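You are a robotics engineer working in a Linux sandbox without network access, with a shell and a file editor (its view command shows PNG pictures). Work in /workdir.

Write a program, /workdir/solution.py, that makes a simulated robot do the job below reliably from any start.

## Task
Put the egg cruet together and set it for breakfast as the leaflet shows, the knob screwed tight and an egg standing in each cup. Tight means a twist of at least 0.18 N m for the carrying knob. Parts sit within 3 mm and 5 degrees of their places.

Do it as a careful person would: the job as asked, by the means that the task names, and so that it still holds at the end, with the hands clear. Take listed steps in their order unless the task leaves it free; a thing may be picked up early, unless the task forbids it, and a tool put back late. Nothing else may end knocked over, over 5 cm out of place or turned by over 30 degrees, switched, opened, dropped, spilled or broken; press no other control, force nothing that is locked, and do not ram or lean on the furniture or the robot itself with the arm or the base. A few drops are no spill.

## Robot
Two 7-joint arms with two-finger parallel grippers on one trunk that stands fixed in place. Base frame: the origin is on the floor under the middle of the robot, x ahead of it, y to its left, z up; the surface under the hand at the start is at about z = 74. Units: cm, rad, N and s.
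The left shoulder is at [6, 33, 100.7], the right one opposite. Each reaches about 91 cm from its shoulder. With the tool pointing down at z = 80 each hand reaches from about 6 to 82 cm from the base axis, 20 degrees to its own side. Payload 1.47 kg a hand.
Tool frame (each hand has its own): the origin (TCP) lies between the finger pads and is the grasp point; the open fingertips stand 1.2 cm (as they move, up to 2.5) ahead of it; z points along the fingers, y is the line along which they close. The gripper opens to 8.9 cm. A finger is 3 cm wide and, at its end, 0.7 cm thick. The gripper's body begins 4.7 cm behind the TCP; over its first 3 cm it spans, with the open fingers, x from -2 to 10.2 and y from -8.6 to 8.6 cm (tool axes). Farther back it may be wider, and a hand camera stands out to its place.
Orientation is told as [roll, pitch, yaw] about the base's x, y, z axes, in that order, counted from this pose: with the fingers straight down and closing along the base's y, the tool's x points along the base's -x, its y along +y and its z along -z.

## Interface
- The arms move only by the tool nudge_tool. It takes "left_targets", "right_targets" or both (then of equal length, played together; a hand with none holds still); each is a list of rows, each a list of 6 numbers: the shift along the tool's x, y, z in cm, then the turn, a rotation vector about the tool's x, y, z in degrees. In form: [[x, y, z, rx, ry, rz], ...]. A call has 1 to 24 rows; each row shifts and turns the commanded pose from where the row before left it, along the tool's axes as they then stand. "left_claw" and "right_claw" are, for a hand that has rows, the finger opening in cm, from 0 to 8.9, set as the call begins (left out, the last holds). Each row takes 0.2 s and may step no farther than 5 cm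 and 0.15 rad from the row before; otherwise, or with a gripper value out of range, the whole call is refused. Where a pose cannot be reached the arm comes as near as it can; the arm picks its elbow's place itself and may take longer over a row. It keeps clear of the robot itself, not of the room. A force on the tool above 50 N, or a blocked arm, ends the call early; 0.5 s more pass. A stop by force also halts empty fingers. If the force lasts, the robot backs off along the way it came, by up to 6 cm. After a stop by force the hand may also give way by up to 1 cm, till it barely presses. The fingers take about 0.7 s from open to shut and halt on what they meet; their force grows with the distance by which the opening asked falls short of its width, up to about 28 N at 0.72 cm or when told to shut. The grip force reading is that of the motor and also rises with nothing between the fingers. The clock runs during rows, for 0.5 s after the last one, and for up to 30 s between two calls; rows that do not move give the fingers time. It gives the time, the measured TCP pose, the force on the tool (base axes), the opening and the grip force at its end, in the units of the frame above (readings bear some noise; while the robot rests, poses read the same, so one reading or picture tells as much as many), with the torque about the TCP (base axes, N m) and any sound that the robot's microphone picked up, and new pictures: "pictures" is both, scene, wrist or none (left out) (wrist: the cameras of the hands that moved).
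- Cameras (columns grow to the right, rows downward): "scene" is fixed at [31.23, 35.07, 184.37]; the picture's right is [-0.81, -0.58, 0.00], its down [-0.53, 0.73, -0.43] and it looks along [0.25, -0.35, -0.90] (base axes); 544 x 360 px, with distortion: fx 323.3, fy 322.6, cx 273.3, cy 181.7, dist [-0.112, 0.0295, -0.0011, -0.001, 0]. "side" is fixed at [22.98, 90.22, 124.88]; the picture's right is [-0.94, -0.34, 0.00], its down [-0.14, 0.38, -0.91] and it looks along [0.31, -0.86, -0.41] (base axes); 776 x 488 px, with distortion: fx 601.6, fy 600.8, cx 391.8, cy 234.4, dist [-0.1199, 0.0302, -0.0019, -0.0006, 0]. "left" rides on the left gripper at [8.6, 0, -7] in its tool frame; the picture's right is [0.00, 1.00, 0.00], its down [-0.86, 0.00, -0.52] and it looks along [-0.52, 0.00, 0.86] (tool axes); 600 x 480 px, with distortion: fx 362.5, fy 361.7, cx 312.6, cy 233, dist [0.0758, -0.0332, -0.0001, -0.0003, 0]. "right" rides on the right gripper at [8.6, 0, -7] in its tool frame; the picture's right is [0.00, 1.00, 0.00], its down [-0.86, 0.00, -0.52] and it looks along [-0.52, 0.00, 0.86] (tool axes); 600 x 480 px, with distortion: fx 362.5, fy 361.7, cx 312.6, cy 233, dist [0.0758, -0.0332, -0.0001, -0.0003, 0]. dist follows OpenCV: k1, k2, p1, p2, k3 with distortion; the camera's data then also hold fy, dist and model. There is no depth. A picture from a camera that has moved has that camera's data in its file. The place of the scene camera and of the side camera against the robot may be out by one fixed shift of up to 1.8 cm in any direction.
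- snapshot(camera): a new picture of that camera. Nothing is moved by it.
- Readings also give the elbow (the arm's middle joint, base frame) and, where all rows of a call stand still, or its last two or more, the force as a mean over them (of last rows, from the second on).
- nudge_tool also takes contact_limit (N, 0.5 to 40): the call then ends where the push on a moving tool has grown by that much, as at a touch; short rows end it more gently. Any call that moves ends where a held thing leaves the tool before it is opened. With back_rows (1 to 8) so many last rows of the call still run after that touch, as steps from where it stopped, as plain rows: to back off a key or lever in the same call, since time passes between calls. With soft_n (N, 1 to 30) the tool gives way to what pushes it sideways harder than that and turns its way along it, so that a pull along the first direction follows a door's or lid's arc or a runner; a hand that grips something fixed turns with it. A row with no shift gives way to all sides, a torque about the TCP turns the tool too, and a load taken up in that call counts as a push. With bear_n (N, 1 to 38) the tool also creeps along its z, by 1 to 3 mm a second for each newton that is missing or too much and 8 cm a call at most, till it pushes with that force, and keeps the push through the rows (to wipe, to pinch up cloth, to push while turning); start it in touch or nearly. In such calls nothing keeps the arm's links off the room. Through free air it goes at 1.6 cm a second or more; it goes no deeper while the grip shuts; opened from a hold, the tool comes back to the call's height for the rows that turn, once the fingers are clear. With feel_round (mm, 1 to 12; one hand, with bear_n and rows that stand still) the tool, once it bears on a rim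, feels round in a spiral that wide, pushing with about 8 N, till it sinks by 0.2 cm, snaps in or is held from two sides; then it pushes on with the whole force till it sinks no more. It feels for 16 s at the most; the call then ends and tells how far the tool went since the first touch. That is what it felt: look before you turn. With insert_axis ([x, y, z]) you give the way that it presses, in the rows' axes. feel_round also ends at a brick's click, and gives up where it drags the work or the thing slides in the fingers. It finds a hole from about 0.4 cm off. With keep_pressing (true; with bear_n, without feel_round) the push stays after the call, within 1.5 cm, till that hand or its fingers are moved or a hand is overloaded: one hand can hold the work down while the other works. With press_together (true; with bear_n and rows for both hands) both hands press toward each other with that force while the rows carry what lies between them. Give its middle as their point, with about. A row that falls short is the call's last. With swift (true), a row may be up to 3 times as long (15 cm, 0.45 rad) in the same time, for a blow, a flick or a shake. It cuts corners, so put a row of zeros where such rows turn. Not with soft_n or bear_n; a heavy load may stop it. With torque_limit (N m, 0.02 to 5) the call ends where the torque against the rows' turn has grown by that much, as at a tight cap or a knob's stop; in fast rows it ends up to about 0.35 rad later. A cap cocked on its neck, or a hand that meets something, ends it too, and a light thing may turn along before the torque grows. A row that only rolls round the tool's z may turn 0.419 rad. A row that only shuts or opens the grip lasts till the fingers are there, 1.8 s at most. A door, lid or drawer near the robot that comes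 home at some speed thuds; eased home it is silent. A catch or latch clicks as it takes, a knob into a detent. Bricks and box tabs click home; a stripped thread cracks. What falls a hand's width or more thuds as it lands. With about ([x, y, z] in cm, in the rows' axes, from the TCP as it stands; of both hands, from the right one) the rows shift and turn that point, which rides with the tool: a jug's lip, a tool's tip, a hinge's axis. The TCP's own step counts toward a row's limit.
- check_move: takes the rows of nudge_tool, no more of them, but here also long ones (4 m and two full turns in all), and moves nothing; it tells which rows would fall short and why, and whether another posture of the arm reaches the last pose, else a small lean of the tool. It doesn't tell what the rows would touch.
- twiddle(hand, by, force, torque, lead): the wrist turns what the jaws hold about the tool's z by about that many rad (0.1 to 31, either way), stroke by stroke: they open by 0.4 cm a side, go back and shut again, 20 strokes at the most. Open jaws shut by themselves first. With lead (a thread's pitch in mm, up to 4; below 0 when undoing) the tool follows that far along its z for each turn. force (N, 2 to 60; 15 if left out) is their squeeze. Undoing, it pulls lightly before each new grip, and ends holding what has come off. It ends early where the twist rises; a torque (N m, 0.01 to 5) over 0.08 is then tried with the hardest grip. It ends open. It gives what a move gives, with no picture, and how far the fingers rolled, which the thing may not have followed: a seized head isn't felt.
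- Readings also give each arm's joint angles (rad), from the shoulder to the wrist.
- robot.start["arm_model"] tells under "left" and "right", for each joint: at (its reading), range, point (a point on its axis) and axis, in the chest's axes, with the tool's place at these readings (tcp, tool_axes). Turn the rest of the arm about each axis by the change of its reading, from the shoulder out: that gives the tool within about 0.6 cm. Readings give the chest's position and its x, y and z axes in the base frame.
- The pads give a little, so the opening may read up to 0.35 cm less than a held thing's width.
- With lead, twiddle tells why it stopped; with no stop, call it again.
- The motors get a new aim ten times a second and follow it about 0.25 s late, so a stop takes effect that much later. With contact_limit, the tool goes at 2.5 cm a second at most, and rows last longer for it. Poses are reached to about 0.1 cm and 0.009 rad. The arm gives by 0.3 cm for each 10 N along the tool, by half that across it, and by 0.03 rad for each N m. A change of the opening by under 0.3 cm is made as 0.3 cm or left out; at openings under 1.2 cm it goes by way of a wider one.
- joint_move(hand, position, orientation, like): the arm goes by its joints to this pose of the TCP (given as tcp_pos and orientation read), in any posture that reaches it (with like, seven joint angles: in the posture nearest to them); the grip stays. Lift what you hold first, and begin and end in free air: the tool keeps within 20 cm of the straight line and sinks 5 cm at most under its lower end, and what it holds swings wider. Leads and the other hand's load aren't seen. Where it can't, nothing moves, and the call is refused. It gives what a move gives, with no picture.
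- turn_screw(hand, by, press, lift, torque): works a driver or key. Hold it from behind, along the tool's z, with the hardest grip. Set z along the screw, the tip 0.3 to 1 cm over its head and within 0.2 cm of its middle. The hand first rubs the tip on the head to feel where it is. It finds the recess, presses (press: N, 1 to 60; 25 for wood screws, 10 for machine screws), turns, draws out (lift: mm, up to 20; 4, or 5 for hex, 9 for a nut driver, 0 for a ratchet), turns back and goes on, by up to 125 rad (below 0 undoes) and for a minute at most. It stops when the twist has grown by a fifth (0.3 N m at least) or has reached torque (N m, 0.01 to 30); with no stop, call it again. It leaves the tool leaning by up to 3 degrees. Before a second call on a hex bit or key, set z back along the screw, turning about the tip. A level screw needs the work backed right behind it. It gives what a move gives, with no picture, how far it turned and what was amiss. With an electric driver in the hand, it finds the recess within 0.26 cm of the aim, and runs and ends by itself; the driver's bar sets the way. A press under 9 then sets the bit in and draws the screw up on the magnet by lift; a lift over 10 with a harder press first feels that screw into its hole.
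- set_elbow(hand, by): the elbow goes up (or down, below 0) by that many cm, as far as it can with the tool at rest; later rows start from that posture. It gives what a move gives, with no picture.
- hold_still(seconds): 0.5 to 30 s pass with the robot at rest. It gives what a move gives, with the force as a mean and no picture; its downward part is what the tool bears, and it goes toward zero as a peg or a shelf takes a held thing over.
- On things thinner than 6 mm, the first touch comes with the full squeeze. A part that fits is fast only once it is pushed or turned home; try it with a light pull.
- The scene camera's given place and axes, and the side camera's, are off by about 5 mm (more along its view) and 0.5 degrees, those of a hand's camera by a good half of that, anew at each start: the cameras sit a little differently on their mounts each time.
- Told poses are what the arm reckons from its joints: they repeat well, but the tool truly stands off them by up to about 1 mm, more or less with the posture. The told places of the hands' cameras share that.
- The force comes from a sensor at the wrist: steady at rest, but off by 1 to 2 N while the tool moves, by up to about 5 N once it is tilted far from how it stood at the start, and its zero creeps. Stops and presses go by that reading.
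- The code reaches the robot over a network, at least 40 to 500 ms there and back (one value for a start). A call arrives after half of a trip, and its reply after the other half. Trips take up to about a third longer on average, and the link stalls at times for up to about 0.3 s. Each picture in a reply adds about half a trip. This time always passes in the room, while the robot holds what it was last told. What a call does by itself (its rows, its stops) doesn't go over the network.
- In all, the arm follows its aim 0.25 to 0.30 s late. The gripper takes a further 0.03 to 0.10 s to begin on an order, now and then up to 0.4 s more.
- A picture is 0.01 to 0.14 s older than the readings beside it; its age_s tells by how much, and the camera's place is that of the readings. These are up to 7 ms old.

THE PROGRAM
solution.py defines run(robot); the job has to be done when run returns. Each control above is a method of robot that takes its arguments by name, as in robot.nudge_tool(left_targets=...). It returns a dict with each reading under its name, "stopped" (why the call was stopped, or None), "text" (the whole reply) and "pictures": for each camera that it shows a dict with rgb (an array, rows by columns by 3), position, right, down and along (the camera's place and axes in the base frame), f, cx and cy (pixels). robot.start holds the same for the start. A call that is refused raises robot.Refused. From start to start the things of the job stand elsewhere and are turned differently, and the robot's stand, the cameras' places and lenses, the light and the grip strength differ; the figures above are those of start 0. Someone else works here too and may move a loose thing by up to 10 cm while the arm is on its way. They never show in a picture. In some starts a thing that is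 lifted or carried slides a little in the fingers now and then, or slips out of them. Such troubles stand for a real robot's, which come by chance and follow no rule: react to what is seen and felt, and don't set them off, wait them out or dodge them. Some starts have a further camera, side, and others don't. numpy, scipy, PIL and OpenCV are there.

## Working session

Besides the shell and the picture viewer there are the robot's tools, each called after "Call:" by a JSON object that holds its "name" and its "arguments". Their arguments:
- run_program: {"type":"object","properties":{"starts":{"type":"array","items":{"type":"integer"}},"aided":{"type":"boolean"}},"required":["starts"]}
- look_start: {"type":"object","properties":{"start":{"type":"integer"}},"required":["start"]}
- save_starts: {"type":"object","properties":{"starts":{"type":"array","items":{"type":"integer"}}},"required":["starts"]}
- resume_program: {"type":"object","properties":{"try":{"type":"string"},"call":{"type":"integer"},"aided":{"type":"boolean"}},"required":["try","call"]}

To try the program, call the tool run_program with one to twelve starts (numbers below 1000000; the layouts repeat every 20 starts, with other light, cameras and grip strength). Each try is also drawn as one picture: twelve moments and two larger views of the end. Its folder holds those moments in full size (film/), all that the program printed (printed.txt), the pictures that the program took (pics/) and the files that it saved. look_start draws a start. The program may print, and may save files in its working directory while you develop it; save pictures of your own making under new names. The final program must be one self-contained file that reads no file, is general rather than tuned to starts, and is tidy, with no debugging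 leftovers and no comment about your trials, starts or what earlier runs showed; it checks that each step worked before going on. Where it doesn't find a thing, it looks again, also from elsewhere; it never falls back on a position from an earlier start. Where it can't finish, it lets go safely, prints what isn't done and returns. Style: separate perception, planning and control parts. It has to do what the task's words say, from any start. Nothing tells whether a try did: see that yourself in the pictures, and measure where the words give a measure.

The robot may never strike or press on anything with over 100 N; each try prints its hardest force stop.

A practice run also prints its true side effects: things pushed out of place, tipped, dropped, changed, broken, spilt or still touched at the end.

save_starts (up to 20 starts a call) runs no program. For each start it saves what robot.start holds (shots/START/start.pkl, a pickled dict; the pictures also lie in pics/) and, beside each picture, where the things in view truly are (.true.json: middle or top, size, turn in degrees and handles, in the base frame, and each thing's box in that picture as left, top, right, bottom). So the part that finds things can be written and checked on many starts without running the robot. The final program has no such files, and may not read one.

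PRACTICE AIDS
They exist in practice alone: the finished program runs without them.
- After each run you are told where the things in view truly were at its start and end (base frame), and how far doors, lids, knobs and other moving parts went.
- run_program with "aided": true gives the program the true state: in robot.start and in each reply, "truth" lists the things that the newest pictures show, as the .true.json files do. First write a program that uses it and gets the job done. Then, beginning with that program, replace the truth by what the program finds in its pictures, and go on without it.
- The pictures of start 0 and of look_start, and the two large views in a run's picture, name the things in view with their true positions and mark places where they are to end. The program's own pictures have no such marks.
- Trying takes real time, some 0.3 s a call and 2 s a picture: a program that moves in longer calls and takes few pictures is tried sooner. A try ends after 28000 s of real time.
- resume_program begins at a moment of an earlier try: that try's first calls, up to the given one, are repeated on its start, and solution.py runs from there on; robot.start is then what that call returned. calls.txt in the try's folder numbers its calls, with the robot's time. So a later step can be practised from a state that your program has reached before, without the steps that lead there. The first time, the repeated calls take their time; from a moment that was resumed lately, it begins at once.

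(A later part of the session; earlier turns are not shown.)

```bash
cd /workdir; n=$(grep -m1 "TROUBLE" runs/023_start64/log.txt | sed 's/^\[\([0-9]*\).*/\1/'); W=160 dev/lg 023_start64 $((n-50)) $((n+330)) | grep -v "] aim\|aim \|drift\|locate cup\|locate egg\|locate pot\|no route\|tour there\|near \[\|touch |" | head -75
```

```text
505 lowered [0.01 0. 0.02] [-1. -0.1 0.5] 2.89
512 deviation pepper pot [0.15 0.02 0.02] [-0.13 0.08 -0.]
519 locate spoon [73.84 -28.93 80.62] t1 h154 q 0.74 1.00 1.6 ERR [-0.06 0.07 -0.08] tt 0
519 plan spoon 1 ['R:0.2+1.2+0.9(t1>0)']
524 ready [-0.02 0.03 0.] q 0.66 0.99 0.8 opening 3.10
527 held 0.43 [0. -0. 0.] q 0.48 0.97 0.2 ERR [-0.08 0.15 -0.11] tt 0
534 lowered [0.12 0.02 1.5] [-0.3 0.2 0.5] 0.43
535 pushed [0.18 0.04 1.51] [-1. -0.6 6.1]
536 >> nudge_tool None | the right : [0.23, 0.1, -0.09]
536 felt [0.41 0.14 1.37] [-1.9 0.6 5.3]
537 pulled [-0.3 -0.1 0.2]
542 lowered [0.09 -0.02 8.08] [-0.6 -0.2 0.4] 0.49
543 pushed [0.09 -0.01 8.08] [-0.8 -0.1 5.9]
544 >> nudge_tool None | the right : [-0.06, -0.33, -0.11]
544 felt [0.03 -0.34 7.97] [-1.2 1. 6.6]
545 pulled [-0.2 0.4 0.3]
550 lowered [-0. 0.05 7.98] [-0.9 0.3 0.1] 0.49
551 pushed [0.03 0.03 7.97] [-0.8 -0.1 6.2]
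552 >> nudge_tool None | the right : [-0.01, -0.27, -0.12]
552 felt [0.02 -0.24 7.83] [-0.9 1.1 6.]
553 pulled [0. 0.5 1.]
554 TROUBLE the spoon doesn't go into its place
554 way down [73.92 -28.85 80.73] t0 h-39 1.12
560 lowered [0.03 -0. 4.17] [-1.5 -0.5 -0.6] 0.49
561 pushed [0.03 -0. 4.17] [-2.3 -0.2 7.1]
562 >> nudge_tool None | the right : [0.04, -0.28, -0.13]
562 felt [0.1 -0.28 4.06] [-0.6 0.1 4.9]
563 pulled [0. 0.3 0.]
568 lowered [-0.02 0.02 4.06] [-1.1 0.3 0.5] 0.49
569 pushed [0.03 0.02 4.06] [-2.3 -0.2 5.7]
570 >> nudge_tool None | the right : [0.03, -0.32, -0.12]
570 felt [0.06 -0.3 3.95] [0.6 0.2 4.5]
571 pulled [0.7 0.3 0.5]
576 lowered [0.07 0.04 3.94] [-1.3 0.2 -0.2] 0.49
577 pushed [0.03 0.03 3.93] [-2.6 0. 6.3]
578 >> nudge_tool None | the right : [0.28, 0.02, -0.08]
578 felt [0.31 0.04 3.86] [-1.8 0.3 4.8]
579 pulled [0.3 -0.2 -0.3]
580 free_hand the spoon doesn't go into its place
586 >> nudge_tool None | heard: thud
586 LOOK AGAIN
649 tipped [49.67 -9.94 80.17] t3 h137 0.04 [49.51 -10.88 81.09] t71 h93 0.06
649 locate spoon [53.27 -10.91 74.42] t89 h-4 q 0.84 1.00 1.5 ERR [-20.63 4.59 -6.28] tt 0
649 gone []
656 locate spoon [73.82 -24.44 80.68] t0 h-100 q 0.70 1.00 1.6 ERR [-0.08 0.06 -0.02] tt 0
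656 plan spoon 1 ['R:0.2+1.5+1.4(t15>15)']
661 ready [0.03 0.15 0.] q 0.55 0.98 0.8 opening 3.10
664 held 0.43 [-0. -0. -0.] q 0.53 0.72 0.4 ERR [-0.09 0.23 -0.02] tt 0
668 follow spoon [0.62 0.04 -0.13 -0.38 0.01 0.19] [-0.13 5.14 0.09] q 0.66 0.56 still 0.66 was 0.64 
671 lowered [0. -0.02 0.1] [-1.1 -0.7 -0.1] 0.43
683 locate spoon [63.29 -0.71 80.72] t2 h-164 q 0.64 0.84 1.5 ERR [-10.61 14.79 0.02] tt 0
683 deviation spoon 1 [0.13 2.31 2.31] [-0.06 -0.11 -0.03]
689 locate spoon [73.84 -19.92 80.69] t1 h-160 q 0.72 1.00 1.6 ERR [-0.06 0.08 -0.01] tt 0
689 plan spoon 2 ['R:0.2+1.1+3.0(t15>15)']
694 ready [-0. 0.03 -0.] q 0.62 1.00 0.8 opening 3.10
697 held 0.43 [0. 0. -0.] q 0.59 0.77 0.4 ERR [-0.12 0.13 -0.02] tt 0
702 follow spoon [-0.88 -0.02 0.28 0.82 0. -0.05] [0.1 -8.49 -0.21] q 0.55 0.77 still 0.52 was 0.60 
705 lowered [-0.04 0.03 -0.06] [-1.4 -0.6 -0.5] 0.43
717 locate spoon [63.39 5.82 80.75] t2 h169 q 0.67 0.93 1.5 ERR [-10.51 21.32 0.05] tt 0
717 deviation spoon 2 [0.07 1.76 2.08] [0.07 0.03 0.]
724 locate spoon [73.85 -15.44 80.62] t1 h-152 q 0.74 1.00 1.6 ERR [-0.05 0.06 -0.08] tt 0
724 plan spoon 3 ['R:0.2+1.8+2.1(t8>7)']
729 ready [-0.01 -0.08 -0.] q 0.56 0.88 0.8 opening 3.10
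732 held 0.43 [0. 0. 0.] q 0.45 0.64 0.3 ERR [-0.04 -0.06 -0.11] tt 0
735 follow spoon [0.28 -0.15 -0.04 -0.12 0.12 0.02] [1.28 1.97 -0.13] q 0.65 0.50 still 0.48 was 0.58 SLID
737 lowered [-0.01 0.01 6.5] [-0.5 -0.7 -0.3] 0.43
738 pushed [0.01 -0.01 6.5] [-1.6 -1.6 6.]
739 >> 2 : sank | the right : [-0.18, -0.29, -5.88]
739 felt [-0.17 -0.28 0.6] [-1.5 -0.8 -0.8]
740 lowered [-0.12 -0.26 -0.19] [-0.3 -1. -0.3] 0.43
750 locate spoon [63.15 -3.21 80.66] t1 h139 q 0.64 0.85 1.6 ERR [-10.75 12.29 -0.04] tt 0
750 deviation spoon 3 [0.2 1.44 1.64] [-0.18 -0. -0.1]
755 locate spoon [53.21 -10.86 74.24] t87 h-4 q 0.71 0.99 2.0 ERR [-20.69 4.64 -6.46] tt 0
755 plan spoon 4 []
755 TROUBLE there is no way to bring the spoon to its place
```

```bash
cd /workdir; ls; wc -l src/*.py; ls dev | head -100; ls runs 2>/dev/null | tail -20
```

```text
bak
dev
pics
runs
shots
solution.py
src
start0
tmp
    13 src/00_head.py
   165 src/10_geometry.py
    94 src/20_shapes.py
   171 src/22_models.py
    43 src/24_hand.py
    45 src/26_leaflet.py
   116 src/30_view.py
   193 src/32_fit.py
   285 src/34_scene.py
    82 src/36_held.py
   114 src/40_kinematics.py
    88 src/42_routes.py
    90 src/44_grips.py
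   248 src/46_transfers.py
   110 src/50_control.py
    63 src/52_arms.py
    95 src/54_lookout.py
   226 src/56_handler.py
   135 src/60_job.py
  2376 total
build.py
chk.py
e2.py
e3.py
e30.py
e31.py
e32.py
e33.py
e4.py
e40.py
e41.py
e42.py
e43.py
e44.py
ed.py
fitlib.py
geo.py
hook.py
lg
lib.py
mont.py
sm.py
surv.py
t1.py
t10.py
t11.py
t12.py
t13.py
t14.py
t15.py
t16.py
t17.py
t18.py
t19.py
t2.py
t20.py
t21.py
t22.py
t23.py
t24.py
t25.py
t26.py
t27.py
t28.py
t29.py
t3.py
t30.py
t31.py
t32.py
t33.py
t34.py
t35.py
t36.py
t37.py
t38.py
t4.py
t5.py
t6.py
t7.py
t8.py
t9.py
vd.py
x1.py
x2.py
xlib.py
020_start8
020_start9
021_start12
021_start40
021_start42
021_start53
021_start55
021_start58
022_start60
022_start62
022_start69
022_start71
022_start73
022_start75
023_start61
023_start63
023_start64
023_start66
023_start70
023_start71
```

```bash
cd /workdir; cat src/60_job.py
```

```text
# ======================================================================================
# The job
# ======================================================================================

TOLERANCES = {COLUMN: (0.27, 4, 12), BAR: (0.27, 4, 12), KNOB: (0.3, 5, 12), CUP: (0.27, 4, 12), EGG: (0.3, 4.5, 12),
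              POT: (0.3, 4, 12), SPOON: (0.4, 7, 14)}
REVIEWED = (0.3, 5, 14)
MOST_SETBACKS, MOST_MOVES = 9, 7


class Job:
    """Works through the leaflet's steps in their order."""

    def __init__(self, robot):
        left, right = Arm(robot, "left"), Arm(robot, "right")
        self.scene = Scene([arm.view_of(robot.start["pictures"][arm.hand]) for arm in (left, right)])
        self.arms = Arms(left, right, self.scene)
        self.lookout, self.handler = Lookout(self.arms), Handler(self.arms)

    def open_places(self):
        return [goal for goal in self.scene.places if goal not in self.scene.filled]

    def measure(self, part, goal, views):
        """How far a part that the views have just located is off its place, as a share of what will do."""
        wanted = self.scene.pinpoint(goal, views)
        dbg('deviation', goal.name, part.model.deviation(part.pose, wanted), part.centre - part.model.centre(wanted))  #DBG
        return (part.model.deviation(part.pose, wanted) / TOLERANCES[part.model]).max()

    def sits(self, part, goal, leeway=1.0):
        """Look at a part and tell whether it is in its place, the knob also tight; in doubt, look from more sides."""
        for sides in (2, 4):
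            views = self.lookout.inspect(part, sides)
            if not views:
                raise Trouble(f"the {part.model.name} is not where it was")
            loose = part.model is KNOB and not self.handler.knob_tight
            if loose or self.scene.seat_of(part.model, part.pose) is not goal:
                return False
            if self.measure(part, goal, views) < leeway:
                return True
        return False

    def plan(self, part, goal):
        planner = Planner(self.scene, [arm.body for arm in self.arms], part)
        seat = self.scene.seat_of(part.model, part.pose)
        return planner, planner.plan(Place(part.model, part.pose, *(seat.depth, seat.name) if seat else ()), goal)

    def choose(self, goal):
        """The part that is to fill a place: the one that is there already, or the one that gets there most easily."""
        scene = self.scene
        parts = [part for part in scene.parts if part.model is goal.model and part not in scene.filled.values()]
        if goal.model is POT:
            pots = sorted((part for part in scene.parts if part.model is POT), key=lambda pot: np.median(pot.tones))
            dbg('pots', [np.median(pot.tones) for pot in pots])  #DBG
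            parts = [pots[goal.name == "salt pot"]] if len(pots) == 2 else []
        if not parts:
            raise Trouble(f"there is no {goal.model.name} to be seen")
        there = [part for part in parts if scene.seat_of(part.model, part.pose) is goal]
        if there or len(parts) == 1:
            return (there + parts)[0]
        return min(parts, key=lambda part: sum(step.cost for step in self.plan(part, goal)[1]) or np.inf)

    def fill(self, goal):
        """Move a part until it is seen to sit in its place."""
        part = self.choose(goal)
        for _ in range(MOST_MOVES):
            if self.sits(part, goal):
                self.scene.filled[goal] = part
                return
            planner, plan = self.plan(part, goal)
            dbg('plan', goal.name, [desc(t) for t in plan])  #DBG
            if not plan:
                raise Trouble(f"there is no way to bring the {part.model.name} to its place")
            self.handler.move(planner, plan[0])
        raise Trouble(f"the {part.model.name} doesn't stay in its place")

    def review(self):
        """Look over the finished cruet, and strike off what isn't in its place after all."""
        scene = self.scene
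        views = [view for arm in self.arms.in_turn() for view in self.lookout.circle(arm)]
        for goal, part in list(scene.filled.items()):
            if not self.built_in(goal) and not scene.confirm(part, views, REVIEWED):
                del scene.filled[goal]
                if self.sits(part, goal, 1.3):
                    scene.filled[goal] = part
                dbg('review', goal.name, goal in scene.filled)  #DBG

    def built_in(self, goal):
        """Whether what is in a place is held fast by the post or hidden under something that is in place."""
        return goal.model in (COLUMN, BAR, KNOB) or any(other.on == goal.name for other in self.scene.filled)

    def recover(self):
        """Empty the hands and find out where everything is now."""
        scene = self.scene
        for arm in self.arms:
            if arm.hold:
                self.handler.free_hand(arm)
            self.arms.draw_up(arm)
        self.lookout.look_again([part for goal, part in scene.filled.items() if self.built_in(goal)])
        scene.filled = {goal: part for goal, part in scene.filled.items()
                        if part in scene.parts and scene.seat_of(part.model, part.pose) is goal}

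    def work(self):
        """Fill the places; whatever goes wrong, look again and go on from what is found."""
        for _ in range(MOST_SETBACKS):
            try:
                self.recover() if self.lookout.surveyed else self.lookout.look_round()
                while self.open_places():
                    self.fill(self.open_places()[0])
                self.review()
                if not self.open_places():
                    return
            except Exception as trouble:
                import traceback; dbg('TROUBLE', trouble if isinstance(trouble, Trouble) else 'Traceback ' + traceback.format_exc())  #DBG
                print("setback:", trouble)
                if isinstance(trouble, Slip):
                    self.scene.let_fall(trouble.part)

    def finish(self):
        """Leave the hands empty and clear, and tell what isn't done."""
        for arm in self.arms.in_turn():
            try:
                if arm.hold:
                    self.handler.free_hand(arm)
                self.arms.draw_up(arm)
                self.arms.park(arm)
            except Trouble as trouble:
                print(f"the {arm.hand} arm couldn't be put away: {trouble}")
        names = [goal.name for goal in self.open_places()]
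        print("not done: " + ", ".join(names) if names else "the cruet is put together and set")


def run(robot):
    job = Job(robot)
    job.work()
    job.finish()
```

```bash
cd /workdir; cat src/56_handler.py
```

```text
TIGHT = 0.26
TOPPLING = (53, 58)  # tilts from which a bar that is held by its faces settles flat when it is let go


class Handler:
    """Carries out transfers: takes a part, carries it, sets it down and lets go."""

    def __init__(self, arms):
        self.arms, self.scene = arms, arms.scene
        self.knob_tight = False

    def move(self, planner, transfer):
        arm = next(arm for arm in self.arms if arm.body is transfer.body)
        try:
            self.take(arm, planner, transfer)
        except Trouble:
            self.scene.snags.append(transfer.pick.tool)
            raise
        if transfer.target:
            self.deliver(arm, transfer.grip, transfer.target, transfer.put)
        else:
            self.free_hand(arm)

    def take(self, arm, planner, transfer):
        """Pick a part up and see how it lies in the hand; one taken askew settles only once it is lifted."""
        part, opening = planner.part, planner.opening(transfer.grip, transfer.pick, transfer.source)
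        self.approach(arm, part, transfer.pick, opening)
        self.close(arm, part, transfer, opening)
        if transfer.target:
            view = arm.look()
            dump('held', [view], self.scene, part, arm.pose @ arm.hold.pose)  #DBG
            arm.hold.size_up(view, arm.pose, self.scene.blockers(part))
        if not self.lift(arm, transfer.source.rise):
            self.release(arm, opening, transfer.pick.way)
            raise Trouble(f"the {part.model.name} couldn't be lifted")
        if not transfer.target:
            view = arm.look()
            dump('held', [view], self.scene, part, arm.pose @ arm.hold.pose)  #DBG
            arm.hold.size_up_askew(view, arm.pose, self.scene.obstacles(part))

    def approach(self, arm, part, reach, opening):
        """Bring the open fingers round a part, after a last look at it."""
        model = part.model
        self.arms.travel(arm, shift(*reach.way) @ reach.tool, reach.joints)
        view = arm.look(opening)
        found = fit(model, part.pose, [view], self.scene.blockers(part), SLIDING, reaches=(10, 6, 4, 2))
        dbg('ready', (found.pose - part.pose)[:3, 3], 'q %.2f %.2f %.1f' % (found.outline, found.paint, found.sight), 'opening', opening)  #DBG
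        dump('ready', [view], self.scene, part, found.pose)  #DBG
        blind = end_on(model, part.pose, view)
        if found.sight > 0.15 and (found.paint if blind else found.quality) < DOUBTFUL:
            raise Trouble(f"the {model.name} is no longer where it was")
        pose = found.pose if found.sight > 0.15 and not blind else part.pose
        tool, part.pose = shift(*(model.centre(pose) - part.centre)) @ reach.tool, pose
        arm.glide((shift(*reach.way / 4) @ tool, 1.0), (tool, 0.3), contact_limit=6)
        if np.linalg.norm((arm.pose - tool)[:3, 3]) > 0.3:
            dbg('met', (arm.pose - tool)[:3, 3], arm.force)  #DBG
            arm.glide((shift(*reach.way) @ tool, 1.0))
            raise Trouble(f"the fingers met something on the way to the {model.name}")
        if model is SPOON and angle(part.pose[:3, 2], Z) > 70:
            self.touch_down(arm)

    def touch_down(self, arm):
        """Feel for the top under the fingertips and stop just over it, so that they get well round a thin thing."""
        start = arm.pose  #DBG
        arm.glide((shift(z=-0.5) @ arm.pose, 0.08), contact_limit=2)
        dbg('touched', (arm.pose - start)[:3, 3], arm.force)  #DBG
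        if arm.stopped:
            arm.glide((shift(z=0.1) @ arm.pose, 0.1))

    def close(self, arm, part, transfer, opening):
        """Shut the fingers; a knob that is on its stud is also unscrewed, and a bar taken askew may turn on edge."""
        grip, model = transfer.grip, part.model
        arm.set_opening(0)
        pose = model.aligned(inverse(arm.pose) @ part.pose, inverse(grip.tool))
        if transfer.source.name == "knob":
            self.unscrew(arm)
        least = BAR.height if model is BAR and not transfer.target else grip.width
        if not max(least - 0.55, 0.35 * least) < arm.width < grip.width + grip.extra + 0.3:
            dbg('width', arm.width)  #DBG
            self.release(arm, opening, transfer.pick.way)
            raise Trouble(f"the fingers didn't close on the {model.name} as they should")
        if transfer.target:
            pose[1, 3] -= model.centre(pose)[1]
        arm.hold, part.fetched = Hold(part, pose, arm.width), not transfer.target

    def lift(self, arm, rise):
        """Raise the held part, or go back if it is fast; tells whether it came."""
        start = arm.pose
        came = arm.glide((shift(z=1) @ start, 0.3), (shift(z=rise) @ start, 1.5), contact_limit=7)
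        if not came:
            arm.glide((start, 0.3), contact_limit=12)
        return came

    def withdraw(self, arm, rise, idle_force):
        """Take a part back off its place, unless a light pull shows that it has caught there; tells whether it came."""
        start = arm.pose
        arm.glide((shift(z=0.5) @ start, 0.2))
        dbg('pulled', arm.force - idle_force)  #DBG
        if arm.force[2] > idle_force[2] - 5 and self.lift(arm, rise - 0.5):
            return True
        arm.glide((start, 0.2))
        return False

    def deliver(self, arm, grip, target, reach):
        """Set the held part down at the target; where either has moved too far for that, find a new way or a stop.

        A part that again stops a little short may just sit lower in the fingers than it seems, and is let go there.
        """
        hold, model, failures = arm.hold, arm.hold.part.model, 0
        for _ in range(6):
            planned = model.aligned(target.pose, reach.tool @ inverse(grip.tool))
            self.arms.travel(arm, shift(z=target.rise) @ planned @ inverse(hold.pose), reach.joints)
            wanted, idle_force = model.aligned(self.aim(arm, target), planned), arm.force
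            if (model.deviation(hold.pose, inverse(grip.tool)) > (0.3, 5, 5)).any() \
                    or model.deviation(wanted, planned)[0] > 1.5:
                grip, target, reach = self.way_down(arm, [target])
                continue
            short = self.seat(arm, wanted @ inverse(hold.pose), target)
            if short < (1.3 if failures and model is not KNOB else target.slack) \
                    or not self.withdraw(arm, max(target.rise - short, 2), idle_force):
                if model is KNOB and target.name:
                    self.screw(arm)
                hold.part.pose = model.levelled(wanted)
                planner = Planner(self.scene, [arm.body], hold.part)
                self.release(arm, min(planner.opening(grip, reach, target), grip.width + 1.2), reach.way)
                return
            failures += 1
            if failures == 3:
                break
        self.scene.snags.append(reach.tool)
        raise Trouble(f"the {model.name} doesn't go into its place")

    def way_down(self, arm, targets=()):
        """The grip as it now is, with the first of the targets or else a stop where it lets the hand put its part."""
        part = arm.hold.part
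        grip = Grip(inverse(arm.hold.pose), arm.hold.width, 0.0, True)
        planner = Planner(self.scene, [arm.body], part, grips=[grip])
        tilts = TOPPLING if part.model is BAR and grip.width < 1.8 else ()
        for stations in [[target] for target in targets] + list(planner.stops(tilts)):
            options = [(station, reach) for station in stations for reach in planner.reaches(station).values()]
            if options:
                station, reach = min(options, key=lambda option: option[1].cost)
                dbg('way down', station.name, show(part.model, station.pose), reach.cost)  #DBG
                return grip, station, reach
        raise Trouble(f"there is no way to put the {part.model.name} down")

    def aim(self, arm, target):
        """Look at the held part and at its target; gives the pose that the target turns out to have."""
        scene, hold, view = self.scene, arm.hold, arm.look()
        shows = hold.follow(view, arm.pose, scene.obstacles(hold.part).grown(0.2))
        dbg('aim', err(hold.part.model, arm.pose @ hold.pose))  #DBG
        dump('aim', [view], scene, hold.part, arm.pose @ hold.pose)  #DBG
        if not shows:
            raise Trouble(f"the {hold.part.model.name} can't be made out in the hand")
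        hold.part.pose = arm.pose @ hold.pose
        return scene.pinpoint(target, [view]) if target.name else target.pose

    def seat(self, arm, tool, target):
        """Lower the held part until it bears, if need be push and feel for the hole; gives how far it stays short."""
        def height():
            return (arm.pose - tool)[2, 3]

        depth, down = target.depth, (-Z @ tool[:3, :3]).tolist()
        entry = [(depth - 0.3, 0.1), (0.4, 0.3)] if depth > 1 and target.model is not EGG else []
        legs = [(depth + 0.5, 0.6)] + entry + [(-0.5 if depth else -1.0, 0.1)]
        arm.glide((shift(z=depth + 1.2) @ tool, 1.0), contact_limit=6)
        for _ in range(6):
            before = height()
            arm.glide(*[(frame(tool[:3, :3], arm.pose[:3, 3] + (level - before) * Z), pace)
                        for level, pace in legs if level < before], contact_limit=4)
            dbg('lowered', (arm.pose - tool)[:3, 3], arm.force, arm.width)  #DBG
            touch = height()
            if touch > target.slack and depth:
                arm.nudge(np.zeros((4, 6)), bear_n=6, insert_axis=down)
                dbg('pushed', (arm.pose - tool)[:3, 3], arm.force)  #DBG
            if height() > max(target.slack, touch - 0.3) and depth and target.model is not EGG:
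                arm.nudge(np.zeros((2, 6)), bear_n=6, feel_round=3, insert_axis=down)
                dbg('felt', (arm.pose - tool)[:3, 3], arm.force)  #DBG
            if height() < target.slack or height() > touch - 0.3:
                break
        return height()

    def screw(self, arm):
        """Turn the knob until the twist tells that it is tight."""
        arm.hold = None
        for _ in range(4):
            arm.call("twiddle", hand=arm.hand, by=15, force=20, torque=TIGHT, lead=10 * THREAD_PITCH)
            dbg('twiddled', arm.pose[:3, 3], arm.force, arm.torque, arm.width)  #DBG
            if arm.stopped:
                self.knob_tight = "torque" in arm.stopped
                break

    def unscrew(self, arm):
        """Turn the knob back until it is free, and hold it."""
        self.knob_tight, start = False, arm.pose
        for _ in range(4):
            arm.call("twiddle", hand=arm.hand, by=-15, force=20, torque=2 * TIGHT, lead=-10 * THREAD_PITCH)
            dbg('untwiddled', arm.pose[:3, 3], arm.force, arm.torque, arm.width)  #DBG
            if arm.stopped:
                break
        arm.glide((frame(start[:3, :3], arm.pose[:3, 3]), 1.0))
        arm.set_opening(0)

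    def release(self, arm, opening, way):
        arm.hold = None
        arm.set_opening(opening)
        arm.glide((shift(*way / 4) @ arm.pose, 0.5), (shift(*way) @ arm.pose, 1.5))

    def free_hand(self, arm):
        """Put down what the hand holds: neatly if that can be done, else by lowering it until it bears."""
        try:
            self.deliver(arm, *self.way_down(arm))
        except Trouble as trouble:
            dbg('free_hand', trouble)  #DBG
            if not arm.hold:
                raise
        if arm.hold:
            hold = arm.hold
            spots = Planner(self.scene, [], hold.part).free_spots()
            spot = min(spots, key=lambda spot: np.linalg.norm(spot - arm.pose[:3, 3]))
            self.arms.travel(arm, frame(arm.pose[:3, :3], spot + 14 * Z), arm.joints)
            arm.glide((shift(z=-14) @ arm.pose, 0.3), contact_limit=4)
            hold.part.pose = arm.pose @ hold.pose
            self.release(arm, arm.width + 1.2, BACK_OFF * Z)
```

```bash
cd /workdir; cat src/00_head.py src/22_models.py src/26_leaflet.py src/36_held.py
```

```text
"""Assemble the egg cruet as its leaflet shows and set it for breakfast.

The file has five sections: geometry, the models of the things, perception, planning and
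control; the job at the end ties them together. Lengths are in cm, poses are 4 x 4 matrices.
"""
from dataclasses import dataclass, field
from functools import cached_property
from itertools import islice

import cv2
import numpy as np
from scipy.spatial.transform import Rotation

PAINTS = ("tan", "brown", "yellow", "blue", "white", "dark", "plain")


def band(paint, radius, height, slope=0.0):
    """Spots of paint round a turned shape, as rows of point, normal and paint number."""
    radial = turn(Z, np.arange(0, 360, 30))[:, :3, 0]
    return np.column_stack([radius * radial + height * Z, unit(radial + slope * Z), np.full(12, PAINTS.index(paint))])


def patch(paint, points, normal):
    return np.column_stack([points, np.tile(normal, (len(points), 1)), np.full(len(points), PAINTS.index(paint))])


def disc(paint, radius, height, normal):
    return patch(paint, band(paint, radius, height)[::2, :3], normal)


@dataclass(eq=False)
class Model:
    """A kind of thing. Its z runs from foot to top; rests are the tilts at which it is likely to lie.

    A turned thing looks the same all round its z, a reversible one is the same upside down,
    and one that stands can be left on its foot on a flat top.
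    """
    name: str
    shapes: list
    spots: list
    solids: Solids
    height: float = 0.0
    rests: tuple = (0,)
    turned: bool = False
    reversible: bool = False
    stands: bool = True

    def edges(self, eyes):
        return [np.concatenate(parts, 1) for parts in zip(*(shape.edges(eyes) for shape in self.shapes))]

    def paint(self, eyes):
        """The spots of paint, their paint numbers and, for each eye, which of them face it."""
        spots = np.concatenate(self.spots)
        facing = (unit(eyes[:, None] - spots[:, :3]) * spots[:, 3:6]).sum(-1) > 0.35
        return spots[:, :3], spots[:, 6].astype(int), facing

    @cached_property
    def hull(self):
        """Points all over the surface."""
        return self.edges(100 * unit(lattice((-1, 0.1, 1), (-1, 0.1, 1), (-0.8, 0.1, 0.8))))[0].reshape(-1, 3)

    def centre(self, pose):
        return place(pose, self.height / 2 * Z)

    def lowest(self, pose):
        return place(pose, self.hull)[..., 2].min(-1)

    @cached_property
    def twins(self):
        """The changes of pose that leave it as it is."""
        spins = turn(Z, np.arange(0, 360, 15 if self.turned else 180))
        return products([np.eye(4), shift(z=self.height) @ turn(Y, 180)][:1 + self.reversible], spins)

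    @cached_property
    def tumbles(self):
        """Changes of pose that tip it over every way about its middle."""
        tips = products(turn(Z, np.arange(0, 360, 60 if self.turned else 180)),
                        turn(Y, (35, 70, 105, 145)[:3 if self.reversible else 4]))
        return shift(z=self.height / 2) @ tips @ shift(z=-self.height / 2)

    def aligned(self, pose, like):
        """The pose that means the same as the given one and is most like the other."""
        pose = max(pose @ self.twins, key=lambda twin: (twin[:3, :3] * like[:3, :3]).sum())
        return frame((swing(like[:3, 2], pose[:3, 2]) @ like)[:3, :3], pose[:3, 3]) if self.turned else pose

    def levelled(self, pose):
        """The same pose, for a turned thing with its y level."""
        heading = np.degrees(np.arctan2(pose[1, 2], pose[0, 2]))
        return shift(*pose[:3, 3]) @ turn(Z, heading) @ turn(Y, angle(pose[:3, 2], Z)) if self.turned else pose

    def deviation(self, pose, wanted):
        """How far it is from the wanted pose: in cm, and in degrees of lean and of turn in all."""
        pose = self.aligned(pose, wanted)
        return np.array([np.linalg.norm(self.centre(pose) - self.centre(wanted)), angle(pose[:3, 2], wanted[:3, 2]),
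                         np.degrees(np.linalg.norm(rotation_between(pose, wanted)))])

    def resting(self, tilts, step=15):
        """Poses on the plane z = 0 with the middle over the origin, at every heading that makes a difference."""
        poses = np.concatenate([
            turn(Z, np.arange(0, 1 if self.turned and tilt % 180 == 0 else 360, step))
            @ turn(Y, tilt) @ shift(z=-self.height / 2) for tilt in tilts])
        return shift(z=-self.lowest(poses)) @ poses


POT = Model("pot",
            [Lathe([(1.45, 0), (1.45, 4.52), (1.38, 4.55), (1.38, 5.25), (1.14, 5.6)],
                   rings=[(1.45, 0), (1.45, 4.53), (1.14, 5.6)])],
            [band("plain", 1.45, height) for height in (0.9, 2.2, 3.5)] + [disc("plain", 0.7, 5.6, Z)],
            cylinder(1.45, (0, 5.6)), 5.6, (0, 90), True)
COLUMN = Model("column",
               [Lathe([(1.2, 0), (1.2, 0.5), (1.08, 1.0), (1.08, 3.9), (1.2, 4.4), (1.2, 4.9)],
                      rings=[(1.2, 0), (1.2, 4.9), (0.8, 0), (0.8, 4.9)], step=0.25)],
               [band("tan", 1.1, height) for height in (0.6, 1.8, 3.1, 4.3)]
               + [disc("tan", 1.0, 0, -Z), disc("tan", 1.0, 4.9, Z)],
               cylinder(1.2, (0, 4.9)), 4.9, (0, 90), True, True)
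KNOB = Model("knob",
             [Lathe([(1.1, 0), (1.1, 0.37), (0.69, 0.82), (0.59, 3.1), (1.43, 3.6), (1.43, 5.0), (0.9, 5.6)],
                    rings=[(1.1, 0), (1.1, 0.37), (1.43, 3.6), (0.9, 5.6)], step=0.25)],
             [band("plain", 0.6, 2.0), band("plain", 1.4, 4.3), disc("plain", 0.5, 5.6, Z), disc("plain", 0.7, 0, -Z)],
             cylinder(1.1, (0, 0.7)) + cylinder(0.7, (0.7, 3.1)) + cylinder(1.43, (3.1, 5.6)), 5.6, (0, 85, 180), True)
CUP = Model("cup",
            [Lathe([(1.65, 0), (1.71, 0.76), (1.15, 1.22), (1.15, 1.57), (1.89, 2.3), (2.18, 2.9), (2.3, 3.6),
                    (2.42, 4.42)],
                   rings=[(1.65, 0), (1.71, 0.76), (1.86, 2.31), (2.08, 2.67), (2.28, 3.32), (2.29, 4.46)])],
            [band("blue", 1.71, 0.4), band("blue", 2.0, 2.5, -0.5), band("blue", 2.4, 3.9, -0.1),
             disc("white", 1.4, 4.3, Z), disc("white", 1.0, 0, -Z)],
            cylinder(1.71, (0, 2.1)) + cylinder(2.2, (2.1, 2.9)) + cylinder(2.45, (2.9, 4.4)), 4.4, (0, 79, 180), True)
EGG = Model("egg", [Ovoid(2.145, 0, 5.7, taper=0.1, count=60)],
            [band("tan", *ring) for ring in ((1.0, 0.3, -3), (1.9, 1.3, -0.5), (2.15, 2.6, 0), (1.8, 4.1, 0.5),
                                             (1.0, 5.3, 2))],
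            cylinder(1.55, (0, 5.7)) + cylinder(1.95, (0.7, 4.7)) + cylinder(2.15, (1.4, 3.8)), 5.7, (0, 88), True,
            stands=False)

SPOON_HOLES = (-3.2, 3.2, -5.8, 5.8)
BAR = Model("spoon bar",
            [Slab(0, 1, [(0, 0, 1.3, 7.1, 1.3)],
                  holes=[(0, 0, 0.57, 0.57, 0)] + [(0, y, 0.53, 0.53, 0.53) for y in SPOON_HOLES])],
            [patch("tan", lattice((-0.6, 0.6), (-4.5, -2, -1.2, 1.2, 2, 4.5), (z,)), normal)
             for z, normal in ((1, Z), (0, -Z))]
            + [patch("tan", lattice((1.3 * side,), span(5, 2), (0.5,)), side * X) for side in (-1, 1)],
            box((-1.3, 1.3), (-7.1, 7.1), (0, 1), 1.3), 1.0, (0, 35, 90), reversible=True)
SPOON = Model("spoon",
              [Lathe([(0.2, 0), (0.34, 0.2), (0.34, 7.25), (0.24, 8.65)], rings=[(0.2, 0)]),
               Ovoid(1.03, 8.65, 11.7, flatness=0.34, count=36)],
              [band("yellow", 0.1, height) for height in (3.5, 5.5, 7.5)]
              + [band("yellow", 0.2, 9.7), band("yellow", 0.2, 10.7), disc("yellow", 0.1, 11, Z)],
              cylinder(0.34, (0, 8.65)) + box((-0.35, 0.35), (-1.03, 1.03), (8.65, 11.7), 0.35), 11.7, (88,),
              stands=False)

CUP_SEATS = [(4.7, -3.6), (4.7, 3.6), (-4.7, -3.6), (-4.7, 3.6)]
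POT_SEATS = {"salt pot": 9.0, "pepper pot": -9.0}
BASE_THICKNESS, POST_HEIGHT, STUD_HEIGHT = 1.7, 5.85, 6.9
BASE_SLAB = box((-7.8, 7.8), (-11.5, 11.5), (-BASE_THICKNESS, 0), 4.0)
POST = box((-0.5, 0.5), (-0.5, 0.5), (0, POST_HEIGHT)) + cylinder(0.3, (POST_HEIGHT, STUD_HEIGHT))
BASE = Model("base",
             [Slab(-0.6, 0, holes=[(x, y, 1.75, 1.75, 1.75) for x, y in CUP_SEATS]
                   + [(0, y, 1.5, 1.5, 1.5) for y in POT_SEATS.values()], step=0.35),
              Slab(-0.6, 0, holes=[(0, y, 0.485, 0.485, 0.485) for y in SPOON_HOLES], step=0.2)],
             [patch("white", lattice((-2.5, 2.5), (-7.5, -1.5, 1.5, 7.5)), Z)], BASE_SLAB + POST)

TABLE = Model("table", [Slab(-0.1, 0, [(0, 0, 40, 60, 0)], step=2.0)],
              [patch("white", lattice((-36, -25, 0), (-56, 56)), Z)], box((-40, 40), (-60, 60), (-10, 0)))
WALLS = box((-140, 60), (-80, -60), (-70, 200)) + box((40, 60), (-80, 160), (-70, 200)) \
    + box((-100, -77), (-80, 160), (-70, 200))
TRAY_HEIGHT = 0.9
TRAY = Model("tray", [Slab(0, TRAY_HEIGHT, [(0, 0, 12.6, 13.6, 1.5)], step=1.0)],
             [patch("dark", lattice((-11.8, 11.8), span(12, 4), (TRAY_HEIGHT,)), Z),
              patch("dark", lattice(span(8, 4), (-12.8, 12.8), (TRAY_HEIGHT,)), Z)],
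             box((-12.6, 12.6), (-13.6, 13.6), (0, TRAY_HEIGHT), 1.5))
RINGS = [(x, y) for x in (-0.3, -8.5) for y in (9.2, 1.0)]
RACK = box((7.2, 9.8), (-4.3, 12.3), (0, 3.7))
RACK_HOLES = [(8.5, y) for y in (10.75, 6.25, 1.75, -2.75)]
TRAY_FITTINGS = sum((cylinder(2.0, (0, 1.8), x, y) for x, y in RINGS), RACK)
LEAFLET_LEAN = turn(Y, -60)
LEAFLET = Model("leaflet", [Slab(-0.1, 0, [(14.85, 0, 14.85, 21, 0)], step=1.0)],
                [patch("white", lattice((0.5, 29), span(20, 4)), Z)], box((0, 29.7), (-21, 21), (-8, 0)))
TEA_BOX = Model("tea box",
                [Slab(0, 4.2, [(0, 0, 6.2, 9.5, 0)], step=1.0), Slab(5.3, 5.4, holes=[(0, 0, 4.7, 8.0, 0)], step=1.0)],
                [patch("brown", lattice((-5.4, 0), (-8.7, -4, 4, 8.7), (4.2,)), Z),
                 patch("brown", lattice((-6.2,), (-8.7, -5, 5, 8.7), (1,)), -X),
                 patch("plain", lattice((-7.2,), span(9, 3)), Z)],
                box((-6.2, 6.2), (-9.5, 9.5), (0, 5.4)))


@dataclass(eq=False)
class Place:
    """A pose for a part, which goes down the last depth into a seat or a hole.

    The leaflet's places have names; on names the place that one is in, if that isn't the base itself.
    """
    model: Model
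    pose: np.ndarray
    depth: float = 0.0
    name: str = ""
    on: str = ""

    @property
    def rise(self):
        """How high above it a part is free to be carried."""
        return max(self.depth + 2.5, 5.0)

    @property
    def slack(self):
        """How far above it a part may seem to come to rest and yet be in; the knob still has to be screwed down."""
        if not self.depth:
            return 1.0
        return (THREAD_LENGTH + self.depth) / 2 if self.model is KNOB else 0.55

    def at(self, pose):
        return Place(self.model, pose @ self.pose, self.depth, self.name, self.on)


SEAT_DEPTH, POT_DEPTH, SPOON_DEPTH, EGG_HEIGHT = 0.8, 0.8, 0.8, 1.95
THREAD_LENGTH, THREAD_PITCH = 0.6, 0.1
BAR_TOP = COLUMN.height + BAR.height
LEAFLET_STEPS = (
    [Place(COLUMN, shift(), STUD_HEIGHT, "column"),
     Place(BAR, shift(z=COLUMN.height), STUD_HEIGHT - COLUMN.height, "spoon bar"),
     Place(KNOB, shift(z=BAR_TOP), STUD_HEIGHT - BAR_TOP, "knob")]
    + [Place(CUP, shift(x, y, -SEAT_DEPTH), SEAT_DEPTH, f"cup {k + 1}") for k, (x, y) in enumerate(CUP_SEATS)]
    + [Place(EGG, shift(x, y, EGG_HEIGHT - SEAT_DEPTH), CUP.height - EGG_HEIGHT, f"egg {k + 1}", f"cup {k + 1}")
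       for k, (x, y) in enumerate(CUP_SEATS)]
    + [Place(POT, shift(0, y, -POT_DEPTH), POT_DEPTH, name) for name, y in POT_SEATS.items()]
    + [Place(SPOON, shift(0, y, -SPOON_DEPTH), BAR_TOP + SPOON_DEPTH, f"spoon {k + 1}", "spoon bar")
       for k, y in enumerate(SPOON_HOLES)])
TRAY_HOLDERS = ([Place(EGG, shift(x, y, TRAY_HEIGHT + 0.2), 0.7) for x, y in RINGS]
                + [Place(SPOON, shift(x, y, TRAY_HEIGHT), 2.8) for x, y in RACK_HOLES])


FIRM = (1e-3, 1e-3, 1e-3, 1e-4, 1e-4, 1e-4)
GRIPPED = (0.2, 0.05, 0.2, 0.04, 0.1, 0.04)
ASKEW = (0.3, 0.1, 0.3, 0.2, 0.2, 0.2)


def end_on(model, pose, view):
    """Whether it is a spoon that the view looks along, so that its outline tells nothing."""
    return model is SPOON and angle(view.eye - model.centre(pose), pose[:3, 2]) < 20


@dataclass
class Hold:
    """A part in a hand: its pose in the tool's frame, the opening, and how the hand's camera last made it out.

    The camera's fit has errors of its own, but they stay the same, so a change in it tells a slide.
    """
    part: Part
    pose: np.ndarray
    width: float
    seen: Fit = None

    def size_up(self, view, tool, blockers):
        """Find where the closing fingers have pushed the part; a spoon is too thin to tell, and stays where it was."""
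        model = self.part.model
        spread = FIRM if model is SPOON else SLIDING
        found = fit(model, tool @ self.pose, [view], blockers, spread, reaches=(14, 8, 5, 3, 2))
        dbg('held', self.width, (inverse(tool) @ found.pose - self.pose)[:3, 3], 'q %.2f %.2f %.1f' % (found.outline, found.paint, found.sight), err(model, found.pose))  #DBG
        self.pose = model.aligned(inverse(tool) @ found.pose, self.pose)
        self.follow(view, tool, blockers)

    def size_up_askew(self, view, tool, blockers):
        """Find how far a part that was taken askew has turned to lie flat on the pads."""
        model = self.part.model
        axis = self.pose[:3, 0 if model is BAR and self.width > 1.8 else 2]
        flat = swing(axis, np.sign(axis[1]) * Y if model is BAR else axis * [1, 0, 1])
        turns = np.outer((0, 0.33, 0.67, 1), rotation_between(np.eye(4), flat))
        poses = self.swung(self.pose, frame(Rotation.from_rotvec(turns).as_matrix()))
        guesses = list(tool @ poses) + self.slides(shift(y=-model.centre(poses[-1])[1]) @ poses[-1], view, tool)
        found = max((fit(model, guess, [view], blockers, ASKEW, tool[:3, :3], reaches=(14, 8, 5, 3, 2))
                     for guess in guesses), key=lambda f: f.outline)
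        dbg('askew', self.width, model.deviation(inverse(tool) @ found.pose, self.pose), 'q %.2f %.2f %.1f' % (found.outline, found.paint, found.sight), show(model, found.pose), err(model, found.pose))  #DBG
        self.pose = model.aligned(inverse(tool) @ found.pose, self.pose)
        self.follow(view, tool, blockers)

    def swung(self, pose, turns):
        """A pose in the tool's frame after each of the turns about the pads."""
        pads = shift(z=fingertip(self.width) - 0.8)
        return pads @ turns @ inverse(pads) @ pose

    def slides(self, pose, view, tool):
        """The likeliest poses in the room that the part may have slid to from a pose in the tool's frame."""
        shifts = lattice(span(1.5, 0.15), (0,), span(1.5, 0.15)) @ tool[:3, :3].T
        poses = tool @ self.swung(pose, turn(Y, span(40, 5)))
        return [match for _, match in best_matches(self.part.model, poses, shifts, [view], 3, 0.3)]

    def follow(self, view, tool, blockers):
        """Take a new view into account; tells whether the part shows in it as well as it did."""
        model = self.part.model

        def sight(guess, spread=GRIPPED):
            found = fit(model, guess, [view], blockers, spread, tool[:3, :3], reaches=(8, 5, 3, 2))
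            found.pose = model.aligned(inverse(tool) @ found.pose, self.pose)
            return found

        if self.seen is None:
            self.seen = sight(tool @ self.pose)
            return True
        if self.seen.outline < DOUBTFUL or self.seen.sight < 0.2 or end_on(model, tool @ self.pose, view):
            return True
        guesses = [tool @ self.seen.pose] + self.slides(self.seen.pose, view, tool)
        fits, still = [sight(guess) for guess in guesses], sight(guesses[0], FIRM)
        found = max(fits, key=lambda f: f.outline - model.deviation(f.pose, self.seen.pose) @ (0.08, 0, 0.004))
        slide = found.pose @ inverse(self.seen.pose)
        ends = place(self.pose, [0 * Z, model.height * Z])  #DBG
        dbg('follow', model.name, (place(slide, ends) - ends).ravel(), np.degrees(rotation_between(self.seen.pose, found.pose)), 'q %.2f %.2f still %.2f was %.2f' % (found.outline, found.sight, still.outline, self.seen.outline), 'SLID' * int(still.outline < 0.75 * found.outline))  #DBG
        if found.outline < 0.5 * self.seen.outline:
            return False
        if still.outline < 0.75 * found.outline:
            self.pose, self.seen = slide @ self.pose, found
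        return True
```

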